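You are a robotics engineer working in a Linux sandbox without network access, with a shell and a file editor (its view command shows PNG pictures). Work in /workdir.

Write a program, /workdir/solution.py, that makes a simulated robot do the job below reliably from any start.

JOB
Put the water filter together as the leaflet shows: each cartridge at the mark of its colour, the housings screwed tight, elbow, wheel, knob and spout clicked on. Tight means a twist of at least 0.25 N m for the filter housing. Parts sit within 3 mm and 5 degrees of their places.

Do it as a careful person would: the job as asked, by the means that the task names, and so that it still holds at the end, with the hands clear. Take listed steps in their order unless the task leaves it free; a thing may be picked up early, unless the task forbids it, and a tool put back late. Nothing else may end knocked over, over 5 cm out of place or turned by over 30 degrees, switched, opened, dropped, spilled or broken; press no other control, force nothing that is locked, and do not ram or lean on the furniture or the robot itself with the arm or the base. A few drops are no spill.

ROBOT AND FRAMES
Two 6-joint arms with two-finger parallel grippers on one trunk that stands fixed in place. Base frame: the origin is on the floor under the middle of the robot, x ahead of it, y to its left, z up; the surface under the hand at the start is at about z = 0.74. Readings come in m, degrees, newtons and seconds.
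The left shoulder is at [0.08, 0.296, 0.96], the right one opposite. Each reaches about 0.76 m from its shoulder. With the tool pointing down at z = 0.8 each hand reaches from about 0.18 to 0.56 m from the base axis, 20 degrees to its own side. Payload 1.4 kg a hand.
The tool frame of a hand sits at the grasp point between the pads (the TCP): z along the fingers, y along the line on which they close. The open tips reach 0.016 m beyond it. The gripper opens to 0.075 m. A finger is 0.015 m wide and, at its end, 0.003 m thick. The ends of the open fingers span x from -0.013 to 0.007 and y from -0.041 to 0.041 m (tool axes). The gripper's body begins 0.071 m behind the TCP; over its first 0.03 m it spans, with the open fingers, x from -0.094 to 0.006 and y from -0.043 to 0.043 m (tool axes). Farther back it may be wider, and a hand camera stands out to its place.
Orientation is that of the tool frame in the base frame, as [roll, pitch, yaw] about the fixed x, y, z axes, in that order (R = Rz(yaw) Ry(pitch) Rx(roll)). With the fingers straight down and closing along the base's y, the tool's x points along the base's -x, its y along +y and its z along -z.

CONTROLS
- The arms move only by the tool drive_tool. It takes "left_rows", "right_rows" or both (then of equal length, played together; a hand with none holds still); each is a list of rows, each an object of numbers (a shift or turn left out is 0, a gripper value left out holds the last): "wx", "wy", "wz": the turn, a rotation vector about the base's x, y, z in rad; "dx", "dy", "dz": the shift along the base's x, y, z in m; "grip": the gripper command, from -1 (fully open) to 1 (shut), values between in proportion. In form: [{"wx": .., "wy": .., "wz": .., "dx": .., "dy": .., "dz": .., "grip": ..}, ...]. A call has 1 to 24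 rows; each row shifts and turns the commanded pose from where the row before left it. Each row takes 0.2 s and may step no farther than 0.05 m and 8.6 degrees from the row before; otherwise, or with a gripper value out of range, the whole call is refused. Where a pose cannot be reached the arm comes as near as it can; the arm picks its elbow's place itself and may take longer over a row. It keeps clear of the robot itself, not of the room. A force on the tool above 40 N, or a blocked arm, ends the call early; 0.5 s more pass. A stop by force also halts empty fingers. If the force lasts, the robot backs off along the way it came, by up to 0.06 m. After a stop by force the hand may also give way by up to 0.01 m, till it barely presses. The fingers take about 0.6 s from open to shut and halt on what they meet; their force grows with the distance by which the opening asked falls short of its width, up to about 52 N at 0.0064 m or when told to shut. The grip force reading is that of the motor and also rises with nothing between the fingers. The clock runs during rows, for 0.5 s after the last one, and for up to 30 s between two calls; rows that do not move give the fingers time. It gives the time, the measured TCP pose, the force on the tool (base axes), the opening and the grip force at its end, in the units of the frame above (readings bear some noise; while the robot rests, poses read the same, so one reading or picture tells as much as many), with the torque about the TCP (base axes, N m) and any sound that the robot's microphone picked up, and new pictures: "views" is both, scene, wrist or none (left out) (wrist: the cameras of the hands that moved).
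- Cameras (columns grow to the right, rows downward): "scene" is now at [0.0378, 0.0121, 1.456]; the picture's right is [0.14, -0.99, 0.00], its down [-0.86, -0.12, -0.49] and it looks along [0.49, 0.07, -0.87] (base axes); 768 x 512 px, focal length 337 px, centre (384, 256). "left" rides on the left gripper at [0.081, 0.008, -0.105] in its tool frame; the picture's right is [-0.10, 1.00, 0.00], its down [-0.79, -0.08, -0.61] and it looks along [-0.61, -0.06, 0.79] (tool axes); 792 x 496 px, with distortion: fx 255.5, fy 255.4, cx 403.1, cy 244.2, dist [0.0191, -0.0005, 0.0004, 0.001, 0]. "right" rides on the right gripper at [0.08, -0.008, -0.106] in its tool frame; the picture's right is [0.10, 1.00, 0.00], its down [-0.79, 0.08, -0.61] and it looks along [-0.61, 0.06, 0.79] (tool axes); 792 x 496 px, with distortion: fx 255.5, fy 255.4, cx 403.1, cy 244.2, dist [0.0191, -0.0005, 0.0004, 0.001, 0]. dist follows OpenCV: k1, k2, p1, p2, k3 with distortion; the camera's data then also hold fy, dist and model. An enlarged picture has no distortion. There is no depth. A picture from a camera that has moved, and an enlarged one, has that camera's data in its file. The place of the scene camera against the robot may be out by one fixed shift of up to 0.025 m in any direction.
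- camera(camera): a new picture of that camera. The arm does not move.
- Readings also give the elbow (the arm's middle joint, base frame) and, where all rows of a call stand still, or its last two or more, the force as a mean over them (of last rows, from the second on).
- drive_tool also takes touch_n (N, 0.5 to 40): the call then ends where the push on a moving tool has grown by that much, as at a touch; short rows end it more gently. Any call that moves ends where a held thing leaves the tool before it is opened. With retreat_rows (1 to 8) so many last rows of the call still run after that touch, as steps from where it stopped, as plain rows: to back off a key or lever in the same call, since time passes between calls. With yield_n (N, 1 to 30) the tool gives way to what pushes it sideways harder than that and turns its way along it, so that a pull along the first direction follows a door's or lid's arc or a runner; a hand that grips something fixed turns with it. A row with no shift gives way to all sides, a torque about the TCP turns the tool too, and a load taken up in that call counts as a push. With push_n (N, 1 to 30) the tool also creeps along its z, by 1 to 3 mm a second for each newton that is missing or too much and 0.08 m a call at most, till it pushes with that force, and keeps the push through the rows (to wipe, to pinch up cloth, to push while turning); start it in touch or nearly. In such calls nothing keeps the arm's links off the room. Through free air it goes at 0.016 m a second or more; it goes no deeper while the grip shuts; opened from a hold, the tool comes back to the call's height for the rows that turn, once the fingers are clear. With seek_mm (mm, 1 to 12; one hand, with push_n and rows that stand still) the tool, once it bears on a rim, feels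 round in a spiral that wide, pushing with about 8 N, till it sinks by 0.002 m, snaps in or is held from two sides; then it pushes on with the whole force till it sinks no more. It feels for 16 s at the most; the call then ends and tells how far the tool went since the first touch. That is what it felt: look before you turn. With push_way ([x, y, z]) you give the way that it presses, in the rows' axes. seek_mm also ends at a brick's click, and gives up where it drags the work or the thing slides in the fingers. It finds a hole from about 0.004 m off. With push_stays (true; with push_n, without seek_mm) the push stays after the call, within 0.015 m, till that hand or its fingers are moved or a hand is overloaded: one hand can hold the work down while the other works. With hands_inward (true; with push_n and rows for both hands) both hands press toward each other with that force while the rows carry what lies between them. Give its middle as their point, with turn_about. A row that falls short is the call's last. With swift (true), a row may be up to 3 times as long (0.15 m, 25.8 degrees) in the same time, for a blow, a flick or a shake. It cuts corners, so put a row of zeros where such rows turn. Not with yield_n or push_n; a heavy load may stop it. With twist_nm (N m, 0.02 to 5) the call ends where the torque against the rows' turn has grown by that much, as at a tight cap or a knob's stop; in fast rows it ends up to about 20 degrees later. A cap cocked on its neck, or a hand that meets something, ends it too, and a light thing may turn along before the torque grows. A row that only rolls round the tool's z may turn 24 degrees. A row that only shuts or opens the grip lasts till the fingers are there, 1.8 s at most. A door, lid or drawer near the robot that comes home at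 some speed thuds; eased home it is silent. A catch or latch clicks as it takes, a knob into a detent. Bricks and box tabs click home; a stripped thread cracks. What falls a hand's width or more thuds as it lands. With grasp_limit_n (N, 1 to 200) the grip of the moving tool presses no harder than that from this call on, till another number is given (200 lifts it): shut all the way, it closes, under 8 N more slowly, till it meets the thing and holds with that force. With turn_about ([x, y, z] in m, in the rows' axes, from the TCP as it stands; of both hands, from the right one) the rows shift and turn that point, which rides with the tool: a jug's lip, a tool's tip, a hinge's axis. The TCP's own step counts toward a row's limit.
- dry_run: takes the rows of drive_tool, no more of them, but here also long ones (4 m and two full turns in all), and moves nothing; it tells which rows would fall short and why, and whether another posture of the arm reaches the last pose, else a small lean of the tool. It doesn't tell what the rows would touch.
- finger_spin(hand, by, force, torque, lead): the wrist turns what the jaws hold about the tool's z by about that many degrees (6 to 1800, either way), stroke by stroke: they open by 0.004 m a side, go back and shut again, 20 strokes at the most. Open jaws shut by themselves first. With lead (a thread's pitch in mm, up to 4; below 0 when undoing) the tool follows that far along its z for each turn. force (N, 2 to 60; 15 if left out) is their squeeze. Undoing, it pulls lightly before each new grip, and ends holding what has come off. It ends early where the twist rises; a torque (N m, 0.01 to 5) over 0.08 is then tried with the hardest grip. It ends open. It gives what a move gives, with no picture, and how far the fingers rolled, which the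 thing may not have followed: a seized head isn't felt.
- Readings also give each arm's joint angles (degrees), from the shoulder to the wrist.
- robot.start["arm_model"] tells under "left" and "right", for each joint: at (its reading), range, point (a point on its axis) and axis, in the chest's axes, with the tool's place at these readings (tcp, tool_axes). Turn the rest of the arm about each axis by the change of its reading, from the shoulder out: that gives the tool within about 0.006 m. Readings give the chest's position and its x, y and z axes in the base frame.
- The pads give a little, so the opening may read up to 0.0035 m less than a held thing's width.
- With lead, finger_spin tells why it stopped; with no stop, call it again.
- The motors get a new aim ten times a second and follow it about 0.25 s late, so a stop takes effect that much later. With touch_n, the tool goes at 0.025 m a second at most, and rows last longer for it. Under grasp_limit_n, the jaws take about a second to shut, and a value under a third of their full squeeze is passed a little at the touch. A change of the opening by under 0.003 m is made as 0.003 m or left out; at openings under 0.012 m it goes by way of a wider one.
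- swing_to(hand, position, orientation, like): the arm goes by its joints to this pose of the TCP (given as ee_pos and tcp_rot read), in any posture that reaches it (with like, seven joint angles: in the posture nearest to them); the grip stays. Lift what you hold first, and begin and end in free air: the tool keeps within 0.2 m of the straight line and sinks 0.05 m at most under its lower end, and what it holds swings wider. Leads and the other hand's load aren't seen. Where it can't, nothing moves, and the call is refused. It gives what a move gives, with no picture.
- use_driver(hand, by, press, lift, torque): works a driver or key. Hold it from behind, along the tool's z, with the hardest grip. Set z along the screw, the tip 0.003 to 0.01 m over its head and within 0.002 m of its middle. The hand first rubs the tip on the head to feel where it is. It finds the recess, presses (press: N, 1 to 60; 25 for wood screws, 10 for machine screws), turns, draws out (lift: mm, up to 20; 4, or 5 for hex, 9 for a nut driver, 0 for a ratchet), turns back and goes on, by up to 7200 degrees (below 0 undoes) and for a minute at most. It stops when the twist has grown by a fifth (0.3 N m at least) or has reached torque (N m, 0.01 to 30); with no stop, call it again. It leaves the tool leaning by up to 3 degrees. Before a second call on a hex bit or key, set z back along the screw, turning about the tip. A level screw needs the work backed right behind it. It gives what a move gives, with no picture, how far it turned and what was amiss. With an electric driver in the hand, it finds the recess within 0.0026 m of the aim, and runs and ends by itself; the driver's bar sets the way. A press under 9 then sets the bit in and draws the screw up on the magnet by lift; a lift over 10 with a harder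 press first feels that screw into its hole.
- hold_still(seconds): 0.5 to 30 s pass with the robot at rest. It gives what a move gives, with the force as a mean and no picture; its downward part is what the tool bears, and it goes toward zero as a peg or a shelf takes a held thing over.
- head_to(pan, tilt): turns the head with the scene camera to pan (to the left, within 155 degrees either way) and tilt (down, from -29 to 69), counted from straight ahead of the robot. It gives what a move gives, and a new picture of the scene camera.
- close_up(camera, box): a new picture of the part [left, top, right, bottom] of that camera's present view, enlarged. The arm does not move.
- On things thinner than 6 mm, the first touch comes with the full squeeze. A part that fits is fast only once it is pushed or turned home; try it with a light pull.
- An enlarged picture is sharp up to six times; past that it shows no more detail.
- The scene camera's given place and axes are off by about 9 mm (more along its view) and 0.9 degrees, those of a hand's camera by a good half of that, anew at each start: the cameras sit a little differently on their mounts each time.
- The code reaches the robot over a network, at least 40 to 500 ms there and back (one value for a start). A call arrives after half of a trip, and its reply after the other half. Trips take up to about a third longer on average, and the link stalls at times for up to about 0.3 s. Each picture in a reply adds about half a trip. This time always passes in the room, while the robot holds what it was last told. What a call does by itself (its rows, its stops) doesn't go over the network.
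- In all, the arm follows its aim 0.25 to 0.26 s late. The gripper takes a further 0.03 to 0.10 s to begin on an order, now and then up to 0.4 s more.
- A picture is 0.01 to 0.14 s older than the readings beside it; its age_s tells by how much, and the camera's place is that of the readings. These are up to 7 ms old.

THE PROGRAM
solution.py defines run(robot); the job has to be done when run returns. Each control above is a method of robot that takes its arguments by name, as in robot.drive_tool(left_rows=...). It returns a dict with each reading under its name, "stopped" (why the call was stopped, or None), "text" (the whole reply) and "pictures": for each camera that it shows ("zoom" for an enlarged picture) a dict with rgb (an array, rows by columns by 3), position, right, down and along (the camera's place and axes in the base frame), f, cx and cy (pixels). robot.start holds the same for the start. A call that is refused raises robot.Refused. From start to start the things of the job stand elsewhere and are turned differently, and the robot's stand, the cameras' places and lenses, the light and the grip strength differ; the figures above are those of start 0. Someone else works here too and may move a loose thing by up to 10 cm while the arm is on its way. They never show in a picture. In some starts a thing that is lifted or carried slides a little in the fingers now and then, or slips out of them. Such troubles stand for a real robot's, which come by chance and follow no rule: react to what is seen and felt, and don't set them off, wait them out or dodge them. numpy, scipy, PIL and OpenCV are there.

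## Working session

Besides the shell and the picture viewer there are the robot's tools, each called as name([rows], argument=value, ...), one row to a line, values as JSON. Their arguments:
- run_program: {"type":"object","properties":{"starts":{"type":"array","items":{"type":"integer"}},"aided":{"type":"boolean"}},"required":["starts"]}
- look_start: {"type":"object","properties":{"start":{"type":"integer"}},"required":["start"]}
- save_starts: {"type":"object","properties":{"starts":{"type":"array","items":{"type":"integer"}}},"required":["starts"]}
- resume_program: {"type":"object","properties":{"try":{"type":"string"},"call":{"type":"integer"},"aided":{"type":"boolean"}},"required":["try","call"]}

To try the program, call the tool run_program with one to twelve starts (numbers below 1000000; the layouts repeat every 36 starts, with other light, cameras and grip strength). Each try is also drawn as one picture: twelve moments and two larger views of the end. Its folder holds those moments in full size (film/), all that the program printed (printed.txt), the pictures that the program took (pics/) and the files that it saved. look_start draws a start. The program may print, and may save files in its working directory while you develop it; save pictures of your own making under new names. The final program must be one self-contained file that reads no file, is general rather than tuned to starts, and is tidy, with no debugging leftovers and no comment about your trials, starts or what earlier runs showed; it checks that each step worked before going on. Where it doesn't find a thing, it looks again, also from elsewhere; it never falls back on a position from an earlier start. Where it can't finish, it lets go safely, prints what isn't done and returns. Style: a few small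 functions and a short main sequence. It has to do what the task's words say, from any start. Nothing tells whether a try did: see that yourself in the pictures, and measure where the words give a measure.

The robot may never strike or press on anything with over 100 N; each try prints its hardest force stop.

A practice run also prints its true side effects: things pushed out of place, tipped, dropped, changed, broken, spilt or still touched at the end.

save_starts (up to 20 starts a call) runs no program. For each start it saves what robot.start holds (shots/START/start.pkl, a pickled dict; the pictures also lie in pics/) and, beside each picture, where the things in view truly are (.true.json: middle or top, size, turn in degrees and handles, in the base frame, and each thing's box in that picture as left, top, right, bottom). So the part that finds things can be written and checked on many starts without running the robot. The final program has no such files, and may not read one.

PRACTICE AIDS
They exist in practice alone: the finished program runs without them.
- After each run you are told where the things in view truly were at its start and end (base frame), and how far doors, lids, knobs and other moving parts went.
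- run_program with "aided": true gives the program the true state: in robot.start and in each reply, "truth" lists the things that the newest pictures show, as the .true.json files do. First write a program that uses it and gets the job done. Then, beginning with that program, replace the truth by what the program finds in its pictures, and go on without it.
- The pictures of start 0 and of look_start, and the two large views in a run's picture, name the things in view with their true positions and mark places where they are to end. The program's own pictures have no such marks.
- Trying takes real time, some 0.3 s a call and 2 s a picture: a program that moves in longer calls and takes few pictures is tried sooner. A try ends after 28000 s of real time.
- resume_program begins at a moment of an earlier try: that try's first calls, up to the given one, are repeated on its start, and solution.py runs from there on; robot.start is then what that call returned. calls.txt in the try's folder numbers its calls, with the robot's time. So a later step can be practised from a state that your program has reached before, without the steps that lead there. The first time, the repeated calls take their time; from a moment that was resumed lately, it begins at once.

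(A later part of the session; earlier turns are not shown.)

```bash
cd /workdir && cat src/parts.py src/plan.py
```

```text
# ---------------------------------------------------------------- the kit (sizes in mm, z up as mounted)

DECK = 35
NECKS = (-100, -15, 70)
# Colours are lightness, red less green and blue less green, in logs and counted from the table's.
WHITE, BLACK, GREY, WOOD = (0.45, 0.13, -0.11), (-0.8, 0.1, -0.06), (-0.1, 0.12, -0.07), (-0.2, 0.37, -0.41)
LEAF, NAVY, SCARLET, LEMON = (-0.5, -0.41, -0.46), (-0.65, -0.14, 0.23), (-0.46, 0.75, -0.34), (-0.05, 0.3, -0.95)
UPRIGHT, INVERTED, ON_SIDE = rx(np.radians([0, 180, 90]))


class Kind:
    """A sort of thing: its shape, its colour at some dots, the ways it can lie and the ways to hold it."""

    def __init__(self, name, shape, colour, dots, lies=(UPRIGHT,), grips=(), round_=False, blanks=np.zeros((0, 3))):
        self.name, self.shape, self.colour, self.round = name, shape, np.array(colour), round_
        self.dots, self.blanks, self.corners = np.array(dots) * MM, np.array(blanks) * MM, shape.corners()
        self.middle = (self.corners.min(0) + self.corners.max(0)) / 2
        self.radius = norm(self.corners - self.middle).max()
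        self.lies = [pose(R, np.r_[-(R @ self.middle)[:2], -(self.corners @ R[2]).min()]) for R in lies]
        self.grips, self.large = list(grips), self.radius > 0.12

    def layings(self, count):
        """Its poses on a level surface, turned in so many ways where that makes a difference."""
        return np.vstack([pose(rz(circle(1 if self.round and abs(lie[2, 2]) > 0.9 else count))) @ lie for lie in self.lies])


class Grip:
    """A way to hold: the pads' point `pad` lies at `at`, the tool's axes are R, and the jaws close to `width`."""

    def __init__(self, at, R, pad, width, cost=0.0, play=18):
        self.T = shift(*at) @ pose(R) @ shift(-pad[0], 0, -pad[1])
        self.width, self.opening, self.cost = width * MM, min(75, width + play) * MM, cost
        self.at, self.pad = np.array(at) * MM, np.array([pad[0], 0, pad[1]]) * MM


def grips(at, pad, width, leans, headings=(0,), **more):
    return [Grip(at, tool_axes(h * DEG, lean * DEG), pad, width, **more) for h in headings for lean in leans]


def blind(lean):
    """The cost of a lean at which a tall thing hides its own foot from the hand's camera."""
    return 0.7 * (-60 < lean < -15)


def on_flanks(along_x, along_z):
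    """The two ways in which a flat thing lies, sloping by so much along its x and z as it gets thinner."""
    return [rx(side * math.pi / 2) @ turn_onto(np.array([along_x, side, along_z]), np.array([0, side, 0])) for side in (1, -1)]


def hoop(radius, *heights):
    return np.vstack([rz(circle(8))[..., 0] * radius + z * UP for z in heights])


def base_kind():
    shape = Shape(box((-198, 198), (-58, 58), (2, DECK - 2))).frame((0, 0, DECK - 5), (195, 55), 2, LIGHT, 1, 5)
    for x, y, r, h in [(x, 0, 5.7, 24) for x in NECKS] + [(-170, 28, 4.8, 14), (-170, -28, 2.8, 8), (160, -28, 3.8, 12)]:
        at = shift(x, y, DECK)
        shape.lathe([(0, 0), (r, 0), (r, h - 1.2), (r - 1.2, h), (0, h)], DARK, at).solids.append(Tube(0, h - 1, r, at=at))
    for x in NECKS:
        at = shift(x, 0, DECK)
        shape.lathe([(23, 16), (20.3, 16), (20.3, 0)], LIGHT, at, {1: LIGHT}).solids.append(Tube(-2, 16, 23, 20.3, at))
        shape.frame((x, -46, DECK + 0.2), (17, 7), 1, DARK)
    at = shift(160, 30, DECK)
    shape.lathe([(12, 0), (12, 22), (8, 22), (7, 21)], ANY, at, {1: ANY, 2: ANY}).solids.append(Tube(-2, 22, 12, at=at))
    dots = np.r_[lattice((-190, -140, -57, 28, 120, 188), (-48, 0, 48), DECK)]
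    blanks = np.r_[lattice((-222, 222), (-40, 0, 40), DECK), lattice((-150, -50, 50, 150), (-90, 90), DECK / 2)]
    return Kind("base", shape, WHITE, dots, blanks=blanks)


def leaflet_kind():
    def on_sheet(xs, heights):
        return lattice(xs, 0, heights) @ rx(30 * DEG)

    shape = Shape(Block(np.r_[lattice((-212, 212), (1, 200), 0), on_sheet((-212, 212), 300) + (0, 1, 0)]))
    shape.line((-208, 0, 0), (208, 0, 0), -UP, YELLOW)
    for side in (-1, 1):
        shape.line(*on_sheet(211 * side, (3, 130)), (side, 0, 0), YELLOW)
    dots = np.r_[on_sheet(np.linspace(-200, 200, 9), 9), on_sheet((-200, 200), (45, 90, 130))]
    blanks = np.r_[lattice(np.linspace(-200, 200, 7), -16, 0), on_sheet((-226, 226), (10, 50, 90))]
    return Kind("leaflet", shape, WHITE, dots, blanks=blanks)


def rest_kind():
    shape = Shape(box((-135, 135), (-22, 22), (0, 4)), *[box((-135, 135), ys, (0, 13.9)) for ys in ((-15, -9), (9, 15))])
    shape.frame((0, 0, 4), (135, 22), 3, YELLOW, 1).frame((0, 0, 0), (135, 22), 3, YELLOW, -1)
    return Kind("seal rest", shape, WOOD, lattice((-128, -90, -45, 0, 45, 90, 128), (-12, 0, 12), 14),
                blanks=lattice((-148, 148), (-15, 15), 5))


def block_kind():
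    shape = Shape(Tube(0, 33, 40)).lathe([(0, 0), (40, 0), (40, 33), (0, 33)], YELLOW, creases={2: ANY})
    return Kind("spout block", shape, WOOD, np.r_[hoop(33, 33), hoop(40, 15)], round_=True)


def ring_kind():
    shape = Shape(Tube(0, 3.5, 29.3, 25.3)).lathe([(25.3, 3.5), (25.3, 0), (29.5, 0), (29.5, 3.5), (25.3, 3.5), (25.3, 0)], RED)
    ways = [way for y in (27.4, -27.4) for pad, cost in (((2.5, 12), 0), ((3, 14.8), 1))
            for way in grips((0, y, 2), pad, 4, range(0, 51, 10), cost=cost, play=9)]
    return Kind("ring", shape, SCARLET, hoop(27.4, 3.5), grips=ways, round_=True)


def cartridge_kind(name, colour, cue):
    profile = [(6.3, 10), (6.3, 2), (8, 0), (18.9, 0), (18.9, 6), (18.3, 6), (18.3, 84), (18.9, 84), (18.9, 90), (8, 90), (6.3, 88), (6.3, 80)]
    shape = Shape(Tube(0, 90, 18.4, 8)).lathe(profile, cue, creases={1: ANY, 3: ANY, 8: ANY, 10: LIGHT}, skip=(4, 5, 6, 7))
    ways = [way for lean in range(-60, 76, 15) for way in grips((0, 0, 68), (-3, 0), 36, [lean], cost=blind(lean))]
    return Kind(name, shape, colour, np.r_[hoop(18, 10, 45, 80), hoop(13, 0, 90)], (UPRIGHT, ON_SIDE), ways, True)


def housing_kind():
    shape = Shape(Tube(0, 16, 28.7, 24), Tube(16, 97, 27.7, 24), Tube(94, 98, 27), Tube(98, 118.5, 18.3))
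    shape.lathe([(26.8, 2), (26.8, 0), (28.9, 0), (28.9, 16.2)], BLUE).band(28.9, 16.2, -1, BLUE)
    shape.lathe([(28.8, 16.2), (27.8, 94.3)], ANY).band(27.7, 94.3, 1, BLUE)
    shape.lathe([(27.7, 94.3), (27.7, 97.4), (27, 98.9), (18.5, 98.9), (18.5, 117.5), (17.3, 119), (0, 119)], BLUE)
    ways = [way for lean in range(-120, 121, 15)
            for way in grips((0, 0, 76), (-3, 0), 56, [lean], cost=max(0, lean - 60) / 25 + blind(lean))]
    return Kind("housing", shape, NAVY, np.r_[hoop(28, 8, 97), hoop(18.5, 110), hoop(10, 120)], (UPRIGHT, ON_SIDE, INVERTED), ways, True)


def dial_kind(name, colour, cue, r, h, pads):
    shape = Shape(Tube(0, h - 0.5, r)).lathe([(0, 0), (r, 0), (r, h - 1.4), (r - 1.2, h), (0, h)], cue, creases={3: ANY})
    ways = [way for z, pad, cost in pads for way in grips((0, 0, z), pad, 2 * r, range(-60, 91, 10), cost=cost)]
    return Kind(name, shape, colour, np.r_[hoop(0.7 * r, 0, h), hoop(r, h / 2)], (UPRIGHT, INVERTED, ON_SIDE), ways, True)


def elbow_kind():
    at = shift(0, 0, 25) @ pose(ry(math.pi / 2))
    shape = Shape(Tube(0, 33, 9.5, 6.4), Tube(12, 33, 9.5), Tube(0, 20, 8, at=at), Tube(20, 24, 6.4, at=at))
    shape.lathe([(5.1, 10), (5.1, 1.4), (6.4, 0), (9.5, 0), (9.5, 32.2), (7.7, 34), (0, 34)], ANY, creases={1: ANY, 3: ANY})
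    shape.lathe([(8, 6), (8, 20), (6.4, 20), (6.4, 24), (3.4, 24), (3.4, 22)], ANY, at, {4: LIGHT})
    ways = grips((7.25, 0, 25), (1, 10), 33.5, (-90, -75, -60, -42, -30, -15, 0, 15, 30, 45, 55, 62, 75, 90), (90, -90))
    ways += grips((2, 0, 24), (-2, 4), 19, range(-60, 61, 15), (0, 180))
    ways += grips((7.25, 0, 25), (1, 10), 33.5, [55], (85.4, -85.4)) + grips((7.25, 0, 25), (1, 10), 33.5, [-42], (94.6, -94.6))
    lies = on_flanks(-0.08, 0)
    ways += [Grip((0, 0, 17), lie.T @ tool_axes(h * DEG, lean * DEG), (2, 11), 34)
             for lie in lies for h in (0, 180) for lean in (0, 15, 30, 45)]
    dots = np.r_[hoop(9.5, 4, 17, 30), apply(at, hoop(8, 12, 19) * MM) / MM]
    return Kind("elbow", shape, GREY, dots, (*lies, UPRIGHT), ways)


def spout_kind():
    shape = Shape(Tube(0, 40, 6), Tube(40, 66, 9), Tube(66, 126, 4))
    shape.lathe([(0, 0), (6, 0), (6, 40), (9, 40), (9, 66), (4, 70), (4, 126)], ANY, skip=(5,))
    arch = [*((40, 0, 125.7) - 40 * ry(circle(16)[:9])[..., 0]), np.array([80, 0, 111])]
    for a, b in zip(arch, arch[1:]):
        at = pose(ry(math.atan2(*(b - a)[::2])), a * MM)
        shape.lathe([(4, 0), (4, norm(b - a))], ANY, at).solids.append(Tube(0, norm(b - a), 4, at=at))
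    shape.lathe([(0, 0), (4, 0), (4, 2)], ANY, shift(*arch[-1]))
    ways = grips((0, 0, 54), (-3, 3), 18, (-30, -15, 50, 60, 68, 75), range(0, 360, 5))
    ways += grips((0, 0, 54), (0, 10), 18, (60, 68, 75, 90), (90, -90), cost=0.3)
    ways += grips((0, 0, 88), (-3, 3), 8, (66, 72, 78, 85), range(0, 360, 5), cost=1.5)
    ways += grips((0, 0, 88), (0, 10), 8, (72, 85), (90, -90), cost=1.8)
    return Kind("spout", shape, GREY, np.r_[hoop(9, 50, 60), hoop(4, 85, 110), arch + lattice(0, 4.5, 0), arch - lattice(0, 4.5, 0)], on_flanks(-0.045, -0.032), ways)


BASE, LEAFLET, REST, BLOCK = base_kind(), leaflet_kind(), rest_kind(), block_kind()
RING, HOUSING, ELBOW, SPOUT = ring_kind(), housing_kind(), elbow_kind(), spout_kind()
CARTRIDGES = [cartridge_kind("white cartridge", WHITE, ANY), cartridge_kind("black cartridge", BLACK, DARK),
              cartridge_kind("green cartridge", LEAF, GREEN)]
WHEEL = dial_kind("wheel", LEMON, YELLOW, 13.7, 13, [(8, (2, 12), 0)])
KNOB = dial_kind("knob", BLACK, DARK, 14.7, 22, [(13, (0, 8), 0), (15, (1, 10), 0.3)])
# Ways to turn a part that stands on its seat, and to push a ring down with a fingertip on either side of its neck.
CAP_GRIPS = grips((0, 0, 113.5), (0, 8), 37.4, (20, 30, 40, 50), range(0, 360, 15), play=15)
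SWIVEL_GRIPS = SPOUT.grips + grips((80, 0, 119), (0, 8), 8, (30, 45, 60, 75), range(0, 360, 15), cost=0.3, play=32)
RING_PUSHES = [way for turn in range(-45, 46, 15)
               for way in grips((0, 0, 4.5), (0, 16), 51, (0, 15, 30), (turn, turn + 180), cost=abs(turn) / 15, play=0)]


def finger_shape(width):
    """The fingers' edges as the hand's camera sees them, in the tool's frame."""
    shape = Shape()
    for side in (1, -1):
        back = [(6.2, side * (width / 2 + t), z) for z, t in zip((9, 2, -8, -16, -26, -36, -46), (3.7, 5.1, 6.6, 9.1, 13.4, 17.6, 21.8))]
        face = [(x, side * (width / 2 - 0.8 - x * 0.058), z) for x, z in ((-2, 13.2), (-6, 11.9), (-11, 7.8), (-17, 3.7), (-25, -5.2), (-35, -16.9))]
        for chain, out in ((back, side), (face, -side)):
            for a, b in zip(chain, chain[1:]):
                shape.line(a, b, (0, out, 0), DARK)
        shape.line((6.2, side * (width / 2 + 0.4), 15.2), (6.2, side * (width / 2 + 2), 15.2), (1, 0, 1), DARK)
    return shape


# A finger in sections from tip to root: z, the x where it ends on its far side, and its thickness.
FINGER = [(16, 0, 3), (9, -11, 4), (-8, -28, 7), (-28, -46, 14.5), (-48, -62, 23)]
PALM = Shape(box((-85, -3), (-43, 43), (-85, -65)), box((-92, -73), (-18, 18), (-115, -85)),
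             Tube(-195, -85, 29, at=shift(-44, 0, 0)), box((-20, 55), (-14, 14), (-130, -112)))


def jaws_shape(width):
    shape = Shape()
    for side in (1, -1):
        rings = [[(x, side * (width / 2 + y), z) for x, y in ((6.5, -0.5), (6.5, t + 0.5), (far, -0.5), (far, t * 0.7))]
                 for z, far, t in FINGER]
        shape.solids += [Block(a + b) for a, b in zip(rings, rings[1:])]
        shape.solids.append(box((-94, 6), (side * width / 2, side * (width / 2 + 26)), (-65, -48)))
    return shape


def hand_probes():
    """Balls that wrap the hand: place, side of the finger that each rides on, and radius."""
    balls = []
    for side in (1, -1):
        for z in (16, 12, 6, -1, -8, -18, -28, -38, -48):
            far, t = [np.interp(-z, *np.array(FINGER)[:, [0, k]].T * [[-1], [1]]) for k in (1, 2)]
            for x in np.linspace(6.2, far, 2 + int(-far / 14)):
                balls += [(x, side * y, z, side, max(0, -z * 0.04)) for y in (0, t * (1 - 0.3 * (6.2 - x) / (6.2 - far)))]
        balls += [(x, side * y, -58, side, 8) for x in np.linspace(-87, -1, 8) for y in (7, 17)]
    balls += [(x, y, -76, 0, 12) for x in np.linspace(-80, -8, 5) for y in np.linspace(-32, 32, 5)]
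    balls += [(-44, 0, z, 0, 33) for z in (-110, -140, -170)] + [(-80, 0, -100, 0, 23)]
    balls += [(x, 0, -121, 0, 12) for x in (0, 20, 40, 60)] + [(88, y, -117, 0, 20) for y in (-7, 7)]
    balls = np.array(balls, float)
    return balls[:, :3] * MM, balls[:, 3], balls[:, 4] * MM


PROBES, PROBE_SIDES, PROBE_RADII = hand_probes()


# ---------------------------------------------------------------- planning

REGRIP, SLACK = 3.0, 0.008
LEEWAY = np.r_[2 * MM + 0.06 * norm(PROBES - (0.003, 0, 0.016)), [0.012] * 7]
TRUNK = Shape(box((-300, 165), (-425, 425), (0, 895)), box((-90, 50), (-70, 70), (895, 1600))), np.eye(4)


def clearance(arm, q, opening, bodies, load=None):
    """For each posture, how far the arm and the points that it carries stay from the bodies and the table."""
    points, radii = arm.balls(q, opening)
    if load is not None:
        points, radii = np.concatenate([points, apply(arm.tool(q), load)], -2), np.r_[radii, np.zeros(len(load))]
    return (np.minimum(gaps(bodies, points), points[..., 2] - TABLE) - radii).min(-1)


def load_of(arm):
    return None if arm.held is None else apply(arm.held.local, arm.held.kind.corners)


def obstacles(arm, *without):
    return arm.cell.bodies(arm.held, *without) + arm.cell.other(arm).bodies() + [TRUNK]


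def through(*stops):
    """A dense path through the given joint angles."""
    legs = [np.linspace(a, b, 2 + int(np.abs(b - a).max() / 0.035))[1:] for a, b in zip(stops, stops[1:])]
    return np.vstack([stops[0], *legs])


def route(arm, goal, bodies):
    """A path of joint angles to the goal that keeps the arm and its load clear of the bodies."""
    room = partial(clearance, arm, opening=arm.width, bodies=bodies, load=load_of(arm))
    ends = np.array([arm.q, goal])
    near = room(ends) - 1.5 * MM

    def lifted(q, height):
        T = arm.tool(q)
        inward = unit((FOOT[arm.name] - T[:3, 3]) * [1, 1, 0])
        return arm.joints(pose(p=height * (UP + 0.5 * inward)) @ T)

    rng = np.random.default_rng(0)
    detours = [[]] + [[lifted(arm.q, a), lifted(goal, b)] for h in (0.03, 0.06, 0.1, 0.16) for a, b in ((h, 0), (0, h), (h, h))]
    for _ in range(120):
        a, b = [lifted(q, h) for q, h in zip(ends, rng.uniform(0, 0.15, 2))]
        detours.append([a, (a + b) / 2 + rng.normal(size=6) * 0.3 - [0, 0.3, 0, 0, 0, 0], b])
    for wanted in (0.025, 0.01):
        for vias in detours:
            path = through(arm.q, *vias, goal)
            if margin(path).min() >= min(0, margin(ends).min()) - 0.01:
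                tool = arm.tool(path)[:, :3, 3]
                needed = np.min([gap + 0.2 * norm(tool - end) for gap, end in zip(near, tool[[0, -1]])], 0).clip(max=wanted)
                if (room(path) >= needed).all():
                    return path
    raise Setback(f"no free way for the {arm.name} arm")


def travel(arm, T, *extra):
    goal = arm.joints(T)
    if np.abs(goal - arm.q).max() > 1.5 * DEG:
        arm.follow(route(arm, goal, obstacles(arm) + list(extra)), 0.8)


def park(arm, *extra):
    """Moves an arm to its side, out of the head camera's view."""
    side = SIDE[arm.name]
    travel(arm, pose(tool_axes(1.4 * side), (0.12, 0.58 * side, 1.0)), *extra)


def lookouts(arm, points, count, rng):
    """Postures, as unlike as can be, from which the hand's camera sees the points from well clear of everything."""
    n, middle = 3000, points.mean(0)
    heading = bearing(middle - FOOT[arm.name]) + rng.uniform(-0.7, 0.7, n)
    R = tool_axes(heading, rng.uniform(0.1, 1.0, n)) @ rz(rng.uniform(-0.5, 0.5, n))
    q = arm.joints(pose(R, middle * [1, 1, 0] + rng.uniform((-0.25, -0.25, 0.88), (0.05, 0.25, 1.02), (n, 3))))
    q = q[margin(q) > 0.2]
    C = arm.camera(q)
    seen = np.array([Lens(arm.picture, T).shows(points, 50).mean() for T in C])
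    q = q[(seen > 0.75) & (norm(C[:, :3, 3] - middle) < 0.36)][:250]
    q = q[clearance(arm, q, OPEN, obstacles(arm)) > 0.045]
    chosen = list(q[np.argsort(norm(q - q.mean(0)))[:1]]) if len(q) else []
    while 0 < len(chosen) < count:
        chosen.append(q[norm(q[:, None] - chosen).min(1).argmax()])
    return chosen


def above(T, far=0.085):
    """A pose on the way to T, from above and behind."""
    return pose(p=far * unit(UP - T[..., :3, 2])) @ T


def stances(arm, thing, X, ways, rise, slack=OPEN, spin=True):
    """For each pose X of a thing and each way to hold it: how awkward that is, and the tool's pose."""
    spins = pose(rz(circle(24 if thing.kind.round and spin else 1)))
    T = X[:, None, None] @ spins @ np.array([way.T for way in ways])[:, None]
    cost = np.full(T.shape[:3], np.inf)
    at = np.nonzero((T[..., 2, 2] < 0.1) & (np.abs(T[..., 2, 1]) < 0.55) & (margin(inverse(arm.name, T)) > -0.05))
    opening = np.array([min(way.opening, way.width + slack) for way in ways])[at[1]]
    bodies, itself = arm.cell.bodies(thing) + [TRUNK], [(thing.kind.shape, np.eye(4))]
    room, tightness = np.full(len(opening), np.inf), np.zeros(len(opening))
    for move, own in ((np.copy, itself), (partial(above, far=0.03), itself), (above, itself), (partial(raised, height=rise), [])):
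        left = np.flatnonzero((room > 0.05) & (tightness < 3))
        for some in np.array_split(left, 1 + len(left) // 300):
            q = arm.joints(move(T[tuple(index[some] for index in at)]))
            points, radii = arm.balls(q, opening[some])
            gap = np.min([gaps(bodies, points), gaps(own, apply(inv(X[at[0][some]]), points)) + 3 * MM, points[..., 2] - TABLE], 0)
            room[some] = np.minimum(room[some], margin(q))
            tightness[some] = np.maximum(tightness[some], (LEEWAY / (gap - radii).clip(1e-5)).max(1))
    posture = 3 * T[at][:, 2, 1] ** 2 + 0.3 * np.abs(arm.joints(T[at])[:, 4:]).sum(1)
    cost[at] = np.where((room > 0.05) & (tightness < 3), tightness ** 2 + 0.1 / room + posture, np.inf)
    best = cost.argmin(2)[..., None]
    return np.take_along_axis(cost, best, 2)[..., 0] + [way.cost for way in ways], np.take_along_axis(T, best[..., None, None], 2)[:, :, 0]


def free_places(cell, thing):
    """Poses in which a thing could be put down between the arms, clear of everything."""
    kind = thing.kind
    spots = lattice(np.arange(0.26, 0.6, 0.02), np.arange(-0.5, 0.5, 0.02), TABLE)
    room = np.minimum(gaps(cell.bodies(thing), spots + UP * 0.005, 0.15), inside(cell.outline, spots))
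    chosen = []
    for i in np.argsort(norm(spots - (0.35, 0, TABLE)) * 0.1 - room.clip(max=kind.radius + 0.05)):
        if room[i] > 0.6 * kind.radius + 0.02 and all(norm(spots[i] - spot) > 0.075 for spot in chosen) and len(chosen) < 24:
            chosen.append(spots[i])
    X = (pose(p=chosen)[:, None] @ [X for X in kind.layings(12) if X[2, 2] > -0.9]).reshape(-1, 4, 4)
    corners = apply(X, kind.corners)
    return X[np.minimum(gaps(cell.bodies(thing), corners), inside(cell.outline, corners)).min(1) > 0.015]


def swivels(thing, seat):
    """The angles by which a thing can stand turned on its seat and from there be turned back past its neighbours."""
    if thing.kind is not SPOUT:
        return np.zeros(1)
    cell, angles = thing.cell, np.radians(np.outer((1, -1), np.arange(15, 271, 15)))
    room = gaps(cell.bodies(thing, cell.base), apply(cell.base.X @ seat @ pose(rz(angles)), thing.kind.corners)).min(-1)
    return np.r_[0, angles[np.cumprod(room > 0.012, 1) > 0]]


class Plan:
    """The least awkward way to bring a thing to its seat, putting it down and taking it anew where that helps."""

    def __init__(self, thing, seat, rise):
        self.cell, self.thing, self.rise, angles = thing.cell, thing, rise, swivels(thing, seat)
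        self.seats, self.turning = self.cell.base.X @ seat @ pose(rz(angles)), (angles != 0) * REGRIP + np.abs(angles)
        self.places, self.rest = np.zeros((0, 4, 4)), np.zeros(0)

    def widen(self):
        """Adds the places on the table, each with the cost of the rest of the way from there."""
        ways, arms = self.thing.kind.grips, self.cell.arms
        seating = {arm: self.seating(arm, ways)[0].min(0) for arm in arms}
        self.places = free_places(self.cell, self.thing)
        self.handling = {arm: stances(arm, self.thing, self.places, ways, 0.04)[0] for arm in arms}
        self.rest = np.full(len(self.places), np.inf)
        for _ in range(3):
            self.rest = REGRIP + np.min([(self.handling[arm] + self.onward(arm, seating[arm])).min(1) for arm in arms], 0)

    def seating(self, arm, ways):
        cost, T = stances(arm, self.thing, self.seats, ways, self.rise, SLACK)
        return cost + self.turning[:, None], T

    def onward(self, arm, seating):
        """For each way to hold, the cost of the rest of the way."""
        return np.minimum(seating, (self.handling[arm] + self.rest[:, None]).min(0)) if len(self.places) else seating

    def take(self):
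        """The arm, the way to hold and the tool's pose with which to pick the thing up."""
        ways, options = self.thing.kind.grips, []
        for arm in self.cell.arms:
            cost, T = stances(arm, self.thing, self.thing.X[None], ways, 0.05)
            options += zip(cost[0] + self.onward(arm, self.seating(arm, ways)[0].min(0)), [arm] * len(ways), ways, T[0])
        cost, *choice = min(options, key=lambda option: option[0])
        if cost > 2.5 * REGRIP and not len(self.places):
            self.widen()
            return self.take() if len(self.places) else choice
        if cost == np.inf:
            raise Setback(f"the {self.thing.kind.name} is out of reach")
        return choice

    def bring(self, arm, aside=False):
        """Whether the thing, as it is held, goes to its seat now, and its pose there or at a place on the table."""
        way = copy.copy(arm.way)
        way.T = inv(self.thing.local)
        cost, T = self.seating(arm, [way])
        cost += np.inf if aside else 0
        if cost.min() == np.inf and not len(self.places):
            self.widen()
        if len(self.places):
            more = stances(arm, self.thing, self.places, [way], 0.04)
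            cost, T = np.r_[cost, more[0] + self.rest.clip(max=100)[:, None]], np.r_[T, more[1]]
        if cost.min() == np.inf:
            raise Setback(f"there is nowhere to take the {self.thing.kind.name}")
        return cost.argmin() < len(self.seats), T[cost.argmin(), 0] @ self.thing.local


def best_hold(thing, ways, spin=True):
    """The arm and the way to hold that get at a thing on its seat most easily."""
    options = []
    for arm in thing.cell.arms:
        cost, T = stances(arm, thing, thing.X[None], ways, 0, spin=spin)
        options += zip(cost[0], [arm] * len(ways), ways, T[0])
    cost, arm, way, T = min(options, key=lambda option: option[0])
    if cost == np.inf:
        raise Setback(f"no hand gets at the {thing.kind.name}")
    thing.put(T @ inv(way.T), thing.carrier)
    return arm, way


def stroke(thing, ways, angle):
    """The arm and the way to hold that turn a thing on its seat furthest towards the angle, and how far that is."""
    angles, options = np.linspace(0, angle, 2 + int(abs(angle) / (15 * DEG))), []
    for arm in thing.cell.arms:
        cost = np.maximum.accumulate(stances(arm, thing, thing.X @ pose(rz(angles)), ways, 0, spin=False)[0])
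        merits = (3 * np.abs(angles) + REGRIP * (angles == angle))[:, None] - cost
        i, j = np.unravel_index(merits[1:].argmax(), merits[1:].shape)
        options.append((merits[i + 1, j], arm, ways[j], angles[i + 1]))
    best, *choice = max(options, key=lambda option: option[0])
    if best == -np.inf:
        raise Setback(f"no hand gets at the {thing.kind.name}")
    return choice
```

```bash
cd /workdir && cat src/work.py
```

```text
# ---------------------------------------------------------------- handling


def close_view(eye, thing):
    return eye.zoom(apply(thing.X, thing.kind.corners), 0.02, 0.2 * MM)


def look(arm, thing, shifts, yaw):
    """Refines a thing's pose, known to so many mm and degrees, with the hand's camera. On its seat it may lean."""
    lean, pivot = (0.7, thing.middle) if thing.carrier is None else (3, thing.X[:3, 3])
    fit = arm.cell.fit(thing, thing.X, [close_view(arm, thing)], doubt(shifts, (lean, lean, yaw)), pivot)
    if fit.share < 0.5 and fit.count >= 25:
        raise Setback(f"the {thing.kind.name} is not where it was")
    thing.put(fit.X, thing.carrier)


def look_in_hand(arm):
    """Refines the pose of what the hand holds, which may have slid in the fingers; gives how much it has changed."""
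    thing, T = arm.held, arm.tool()
    X, view, pad, axes = thing.X, close_view(arm, thing), apply(T, arm.way.pad), T[:3, :3]
    fit = arm.cell.fit(thing, T @ arm.grasp, [view], doubt((1, 0.5, 1), 1, axes), pad)
    for swing in np.radians((0, -25, 25, -50, 50)):
        guess = nudged(T @ arm.grasp, np.r_[0, 0, 0, swing * axes[:, 1]], pad)
        loose = arm.cell.fit(thing, guess, [view], doubt((6, 0.7, 6), (1.5, 12, 1.5), axes), pad)
        if merit(loose) > merit(fit) + 0.08:
            fit, arm.grasp = loose, inv(T) @ loose.X
        if fit.share > 0.6:
            break
    if fit.share < 0.45:
        raise Setback(f"the {thing.kind.name} has shifted in the fingers")
    thing.put(fit.X, arm)
    return norm(apply(fit.X - X, thing.kind.corners)).max()


def look_at_base(arm, seat):
    """Refines the base's pose with the head's camera, and then round a seat with the hand's."""
    cell, base, shares = arm.cell, arm.cell.base, []
    base.put(raised(upright(base.X), TABLE - base.X[2, 3]))
    patch = seat[:3, 3] * (1, 1, 0) + lattice((-0.05, 0.05), (-0.04, 0.04), DECK * MM)
    for eye, points, spread in ((cell.head, BASE.corners, doubt((4, 4, 0.1), (0.05, 0.05, 1.5))), (arm, patch, doubt(1.3, 0.4))):
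        fit = cell.fit(base, base.X, [eye.zoom(apply(base.X, points), 0.02)], spread, apply(base.X, seat[:3, 3]))
        if fit.count >= 40:
            shares.append(fit.share)
            base.put(fit.X if fit.share > 0.6 else base.X)
    if max(shares, default=1) < 0.6:
        raise Setback("the base is not where it was")


def look_round(thing, seat):
    """Views of a thing at its seat from several sides, for one so shiny that a single view can mislead."""
    cell, views, corners = thing.cell, [], apply(thing.X, thing.kind.corners)
    arm, other = sorted(cell.arms, key=lambda arm: (arm.held is thing, norm(FOOT[arm.name] - thing.middle)))
    if other.held is None:
        park(other)
    for q in lookouts(arm, corners, 3, cell.chance):
        with suppress(Setback):
            travel(arm, arm.tool(q))
            views.append(arm.zoom(corners, 0.04))
    park(arm)
    look_at_base(arm, seat)
    return [view.behind(cell.bodies(thing)) for view in views + [cell.head.zoom(corners, 0.04)]]


def match_turn(thing, views, axis, pivot, most):
    """Turns a thing about an axis, by at most so many degrees, as the views show it; gives whether they do so clearly."""
    def turned(angle):
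        return nudged(thing.X, np.r_[0, 0, 0, angle * axis], pivot)

    def fits(angle, turn):
        return [Fit(thing.kind.shape, turned(angle), [view], pivot, doubt(1.8, turn)) for view in views]

    best = max(np.radians(range(-most, most + 1, 2)), key=lambda angle: sum(f.count * (f.share - 0.4) for f in fits(angle, 0.9)))
    clear = [fit for fit in fits(best, 1.5) if merit(fit) > 0.55 and axis @ fit.covariance[3:, 3:] @ axis < DEG ** 2]
    say('match_turn', 'best %.1f' % (best / DEG), [(round(f.share, 2), f.count, round(float(step_between(thing.X, f.X, pivot)[3:] @ axis) / DEG, 1), round(float(axis @ f.covariance[3:, 3:] @ axis) ** .5 / DEG, 2)) for f in fits(best, 1.5)], true_turn())
    if clear:
        thing.put(turned(np.median([step_between(thing.X, fit.X, pivot)[3:] @ axis for fit in clear])), thing.carrier)
    return bool(clear)


def approach(arm, thing, way):
    """Brings the open fingers round a thing."""
    park(arm.cell.other(arm))
    travel(arm, above(thing.X @ way.T))
    arm.jaws(way.opening)
    look(arm, thing, (5, 5, 1.2), 5)
    arm.glide(above(thing.X @ way.T, 0.03))
    look(arm, thing, (1.5, 1.5, 1), 2)
    arm.glide(thing.X @ way.T, 0.15)
    arm.settle(thing.X @ way.T, way.pad, 1.2 * MM, 3)


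def grips_it(arm, way):
    return max(way.width - 4.5 * MM, 0.8 * MM) < arm.width < way.width + 3 * MM


def shut(arm, thing, way):
    arm.jaws(0)
    say('gripped', thing.kind.name, arm.width / MM, 'err', apply(inv(thing.X @ way.T) @ arm.tool(), way.pad) / MM - way.pad / MM)
    if not grips_it(arm, way):
        arm.jaws(way.opening)
        raise Setback(f"the fingers missed the {thing.kind.name}")


def take(arm, thing, way):
    """Grips a thing, which the fingers centre between them."""
    approach(arm, thing, way)
    shut(arm, thing, way)
    thing.put(thing.X, arm)
    thing.local = pose(p=(0, -apply(thing.local, way.at)[1], 0)) @ thing.local
    arm.held, arm.way, arm.grasp, arm.heard = thing, way, thing.local, ""


def pick(thing, arm, way, T):
    thing.put(T @ inv(way.T))
    take(arm, thing, way)
    T = arm.tool()
    for height in (0.008, 0.02, 0.05):
        arm.glide(raised(T, height), 0.2)
    if not grips_it(arm, way):
        raise Setback(f"the {thing.kind.name} has slipped from the fingers")


def let_go(arm, carrier=None):
    arm.held.put(arm.held.X, carrier)
    arm.held = None
    withdraw(arm, np.clip(arm.way.width + SLACK, 0.013, arm.way.opening))


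def withdraw(arm, opening):
    arm.jaws(opening)
    arm.follow(arm.line(arm.tool(), above(arm.tool(), 0.07)).clip(Q_LOW, Q_HIGH), 0.2)


def holding_at(arm, X, height=0.0):
    """The tool's pose with which the held thing is so high over pose X."""
    return raised(X, height) @ inv(arm.held.local)


def descend(arm, X, clear):
    """Lowers the held thing in short steps towards pose X till it is borne, steering it while it is higher than `clear`."""
    forces, lag = [], 0
    for height in np.arange((arm.held.X - X)[2, 3] - 3 * MM, -0.02, -3 * MM):
        arm.glide(holding_at(arm, X, height), 0.1, free=False)
        off = (arm.held.X - X)[:3, 3]
        forces.append(arm.force[2])
        say('   down %.0f' % (height / MM), off / MM, arm.force)
        if off[2] > clear:
            lag = off[2] - height
            arm.aim = arm.joints(pose(p=0.7 * off * (1, 1, 0)) @ arm.tool(arm.aim))
        if forces[-1] > np.median(forces) + 3 or off[2] - height > lag + 5 * MM:
            break
    return off


def lean_on(arm, X, *forces):
    """Exerts one force after another with the foot of the held thing where it is, keeping it turned as pose X."""
    arm.press(holding_at(arm, pose(X[:3, :3], arm.held.X[:3, 3])), arm.held.local[:3, 3], *forces)


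def coax(arm, X):
    """Works the held thing down to pose X with a light push that circles; gives how high over X it stops sinking."""
    before, height, sway = np.inf, (arm.held.X - X)[2, 3], 1.2 if arm.held.kind is SPOUT else 2.5
    while 2 * MM < height < before - MM:
        lean_on(arm, X, *(sway * rz(2 * circle(16))[..., 0] - 5 * UP), -5 * UP)
        say('   coaxed', (arm.held.X - X)[:3, 3] / MM, arm.force)
        lean_on(arm, X, 0 * UP)
        before, height = height, (arm.held.X - X)[2, 3]
        say('   relaxed', (arm.held.X - X)[:3, 3] / MM, arm.force)
    return height


def bear_down(arm, X, force):
    """Presses the held thing down at pose X, pushing aside no more than it takes to keep the soft arm near its aim."""
    T, foot, forces = holding_at(arm, X), arm.held.local[:3, 3], force * lattice(*[np.linspace(-0.6, 0.6, 49)] * 2, -1)
    aims = arm.straining(T, foot, forces)
    excess = [norm((arm.tool(aims) - T)[:, :3, 3]) - 0.097, 0.5 * (np.abs(aims - arm.joints(T)).max(1) - 10 * DEG), -margin(aims)]
    arm.press(T, foot, forces[(norm(forces[:, :2]) + 1000 * np.clip(excess, 0, None).sum(0)).argmin()])


def set_down(arm, X):
    """Puts the held thing on the table at pose X."""
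    thing = arm.held
    travel(arm, holding_at(arm, X, 0.025))
    with suppress(Setback):
        look_in_hand(arm)
    descend(arm, X, 4 * MM)
    lean_on(arm, X, 0 * UP)
    let_go(arm)
    thing.put(pose(X[:3, :3], np.r_[thing.X[:2, 3], X[2, 3]]))
    look(arm, thing, (2, 2, 1.2), 4)


def fetch(thing, seat, depth):
    """Brings a thing over its seat; gives the arm, and the seat turned as the thing is."""
    plan = Plan(thing, seat, depth + 0.012)
    for _ in range(7):
        if not isinstance(thing.carrier, Arm):
            choice = plan.take()
            say('take', thing.kind.name, choice[0].name, desc(choice[2]), choice[1].at / MM)
            pick(thing, *choice)
        arm = thing.carrier
        final, X = plan.bring(arm)
        say('bring', final, desc(holding_at(arm, X)), X[:3, 3])
        if not final:
            set_down(arm, X)
            continue
        turned = inv(thing.cell.base.X) @ X
        travel(arm, holding_at(arm, X, depth + 0.025))
        look_at_base(arm, seat)
        if look_in_hand(arm) < 4 * MM:
            return arm, pose(rz(bearing(turned[:3, 0])), seat[:3, 3])
    raise Setback(f"the {thing.kind.name} could not be brought to its place")


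def line_up(arm, seat, height):
    """Brings the held thing to a height over its seat, and sees anew where both are."""
    arm.glide(holding_at(arm, arm.cell.base.X @ seat, height))
    look_at_base(arm, seat)
    look_in_hand(arm)
    state(arm, arm.held, seat, 'lined up')


def hover(arm, seat, height):
    """Holds the held thing just over its seat, at a height."""
    line_up(arm, seat, height + 2 * MM)
    arm.settle(holding_at(arm, arm.cell.base.X @ seat, height), arm.held.local[:3, 3], vertical=0.3)
    state(arm, arm.held, seat, 'hovers')


def insert(arm, seat, depth):
    """Lowers the held thing onto its seat. Where it stays on the rim, it tries the likeliest spot that is left."""
    def catches(aims):
        return np.exp(-(norm(spots - aims[..., None, :]) / (1.5 * MM)) ** 2)

    thing, spots = arm.held, lattice(*[np.linspace(-6, 6, 25) * MM] * 2, 0)
    # The camera tells least along its line of sight.
    sight = unit((arm.cell.base.X @ seat - arm.camera())[:3, 3])
    odds = np.exp(-norm(spots - 0.7 * np.outer(spots @ sight, sight)) / MM)
    for _ in range(8):
        if thing.kind is SPOUT:
            match_turn(thing, look_round(thing, seat), arm.tool()[:3, 1], apply(arm.tool(), arm.way.pad), 12)
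            arm.glide(holding_at(arm, arm.cell.base.X @ seat, depth + 0.015))
            say('trued', true_turn())
        aside = spots[(catches(spots) @ odds).argmax()]
        X = pose(p=aside) @ arm.cell.base.X @ seat
        landed = aside + descend(arm, X, depth) * (1, 1, 0)
        if coax(arm, X) < depth / 2 and norm((thing.X - X)[:2, 3]) < 8 * MM:
            return
        odds *= 1 - 0.9 * catches(landed)
        line_up(arm, seat, depth + 0.022)
    raise Setback(f"the {thing.kind.name} does not go on")


def push_home(arm, seat, limit):
    """Presses the held thing onto its seat harder and harder, till it clicks or the force has reached the limit."""
    thing, X = arm.held, arm.cell.base.X @ seat
    for force in np.arange(7, limit + 1, 1.5):
        with suppress(Setback):
            bear_down(arm, X, force)
        state(arm, arm.held, seat, 'press %.1f' % force)
        listen(arm, thing)
        if thing.fast or not grips_it(arm, arm.way):
            break
    for force in (4, 0.5):
        lean_on(arm, thing.X, -force * UP)
    state(arm, arm.held, seat, 'relaxed')


def listen(arm, thing):
    """Notes whether a thing has last clicked on or popped off."""
    on, off, arm.heard = arm.heard.rfind("snap"), arm.heard.rfind("pop"), ""
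    thing.fast = thing.fast if on == off else on > off


def measure(arm, thing, seat):
    """How far a thing on the base is from its seat, as a shift and a turn in the base's axes."""
    look_at_base(arm, seat)
    look(arm, thing, (1, 1, 2.5), 1)
    state(arm, thing, seat, 'measured')
    return step_between(seat, thing.local, seat[:3, 3])


def wind(arm, thing, way, start, end, pace, down=0.0, **options):
    """Turns the hand about the axis of a thing on its seat, pressing down."""
    q = arm.joints(thing.X @ pose(rz(np.linspace(start, end, 16))) @ way.T)
    return arm.follow(q + torques(arm.name, q, -down * UP, way.pad) / STIFFNESS, pace, free=not down, **options)


def twist(arm, thing):
    """The torque with which a thing resists being turned clockwise."""
    return (arm.torque + np.cross((arm.tool() - thing.X)[:3, 3], arm.force))[2]
```

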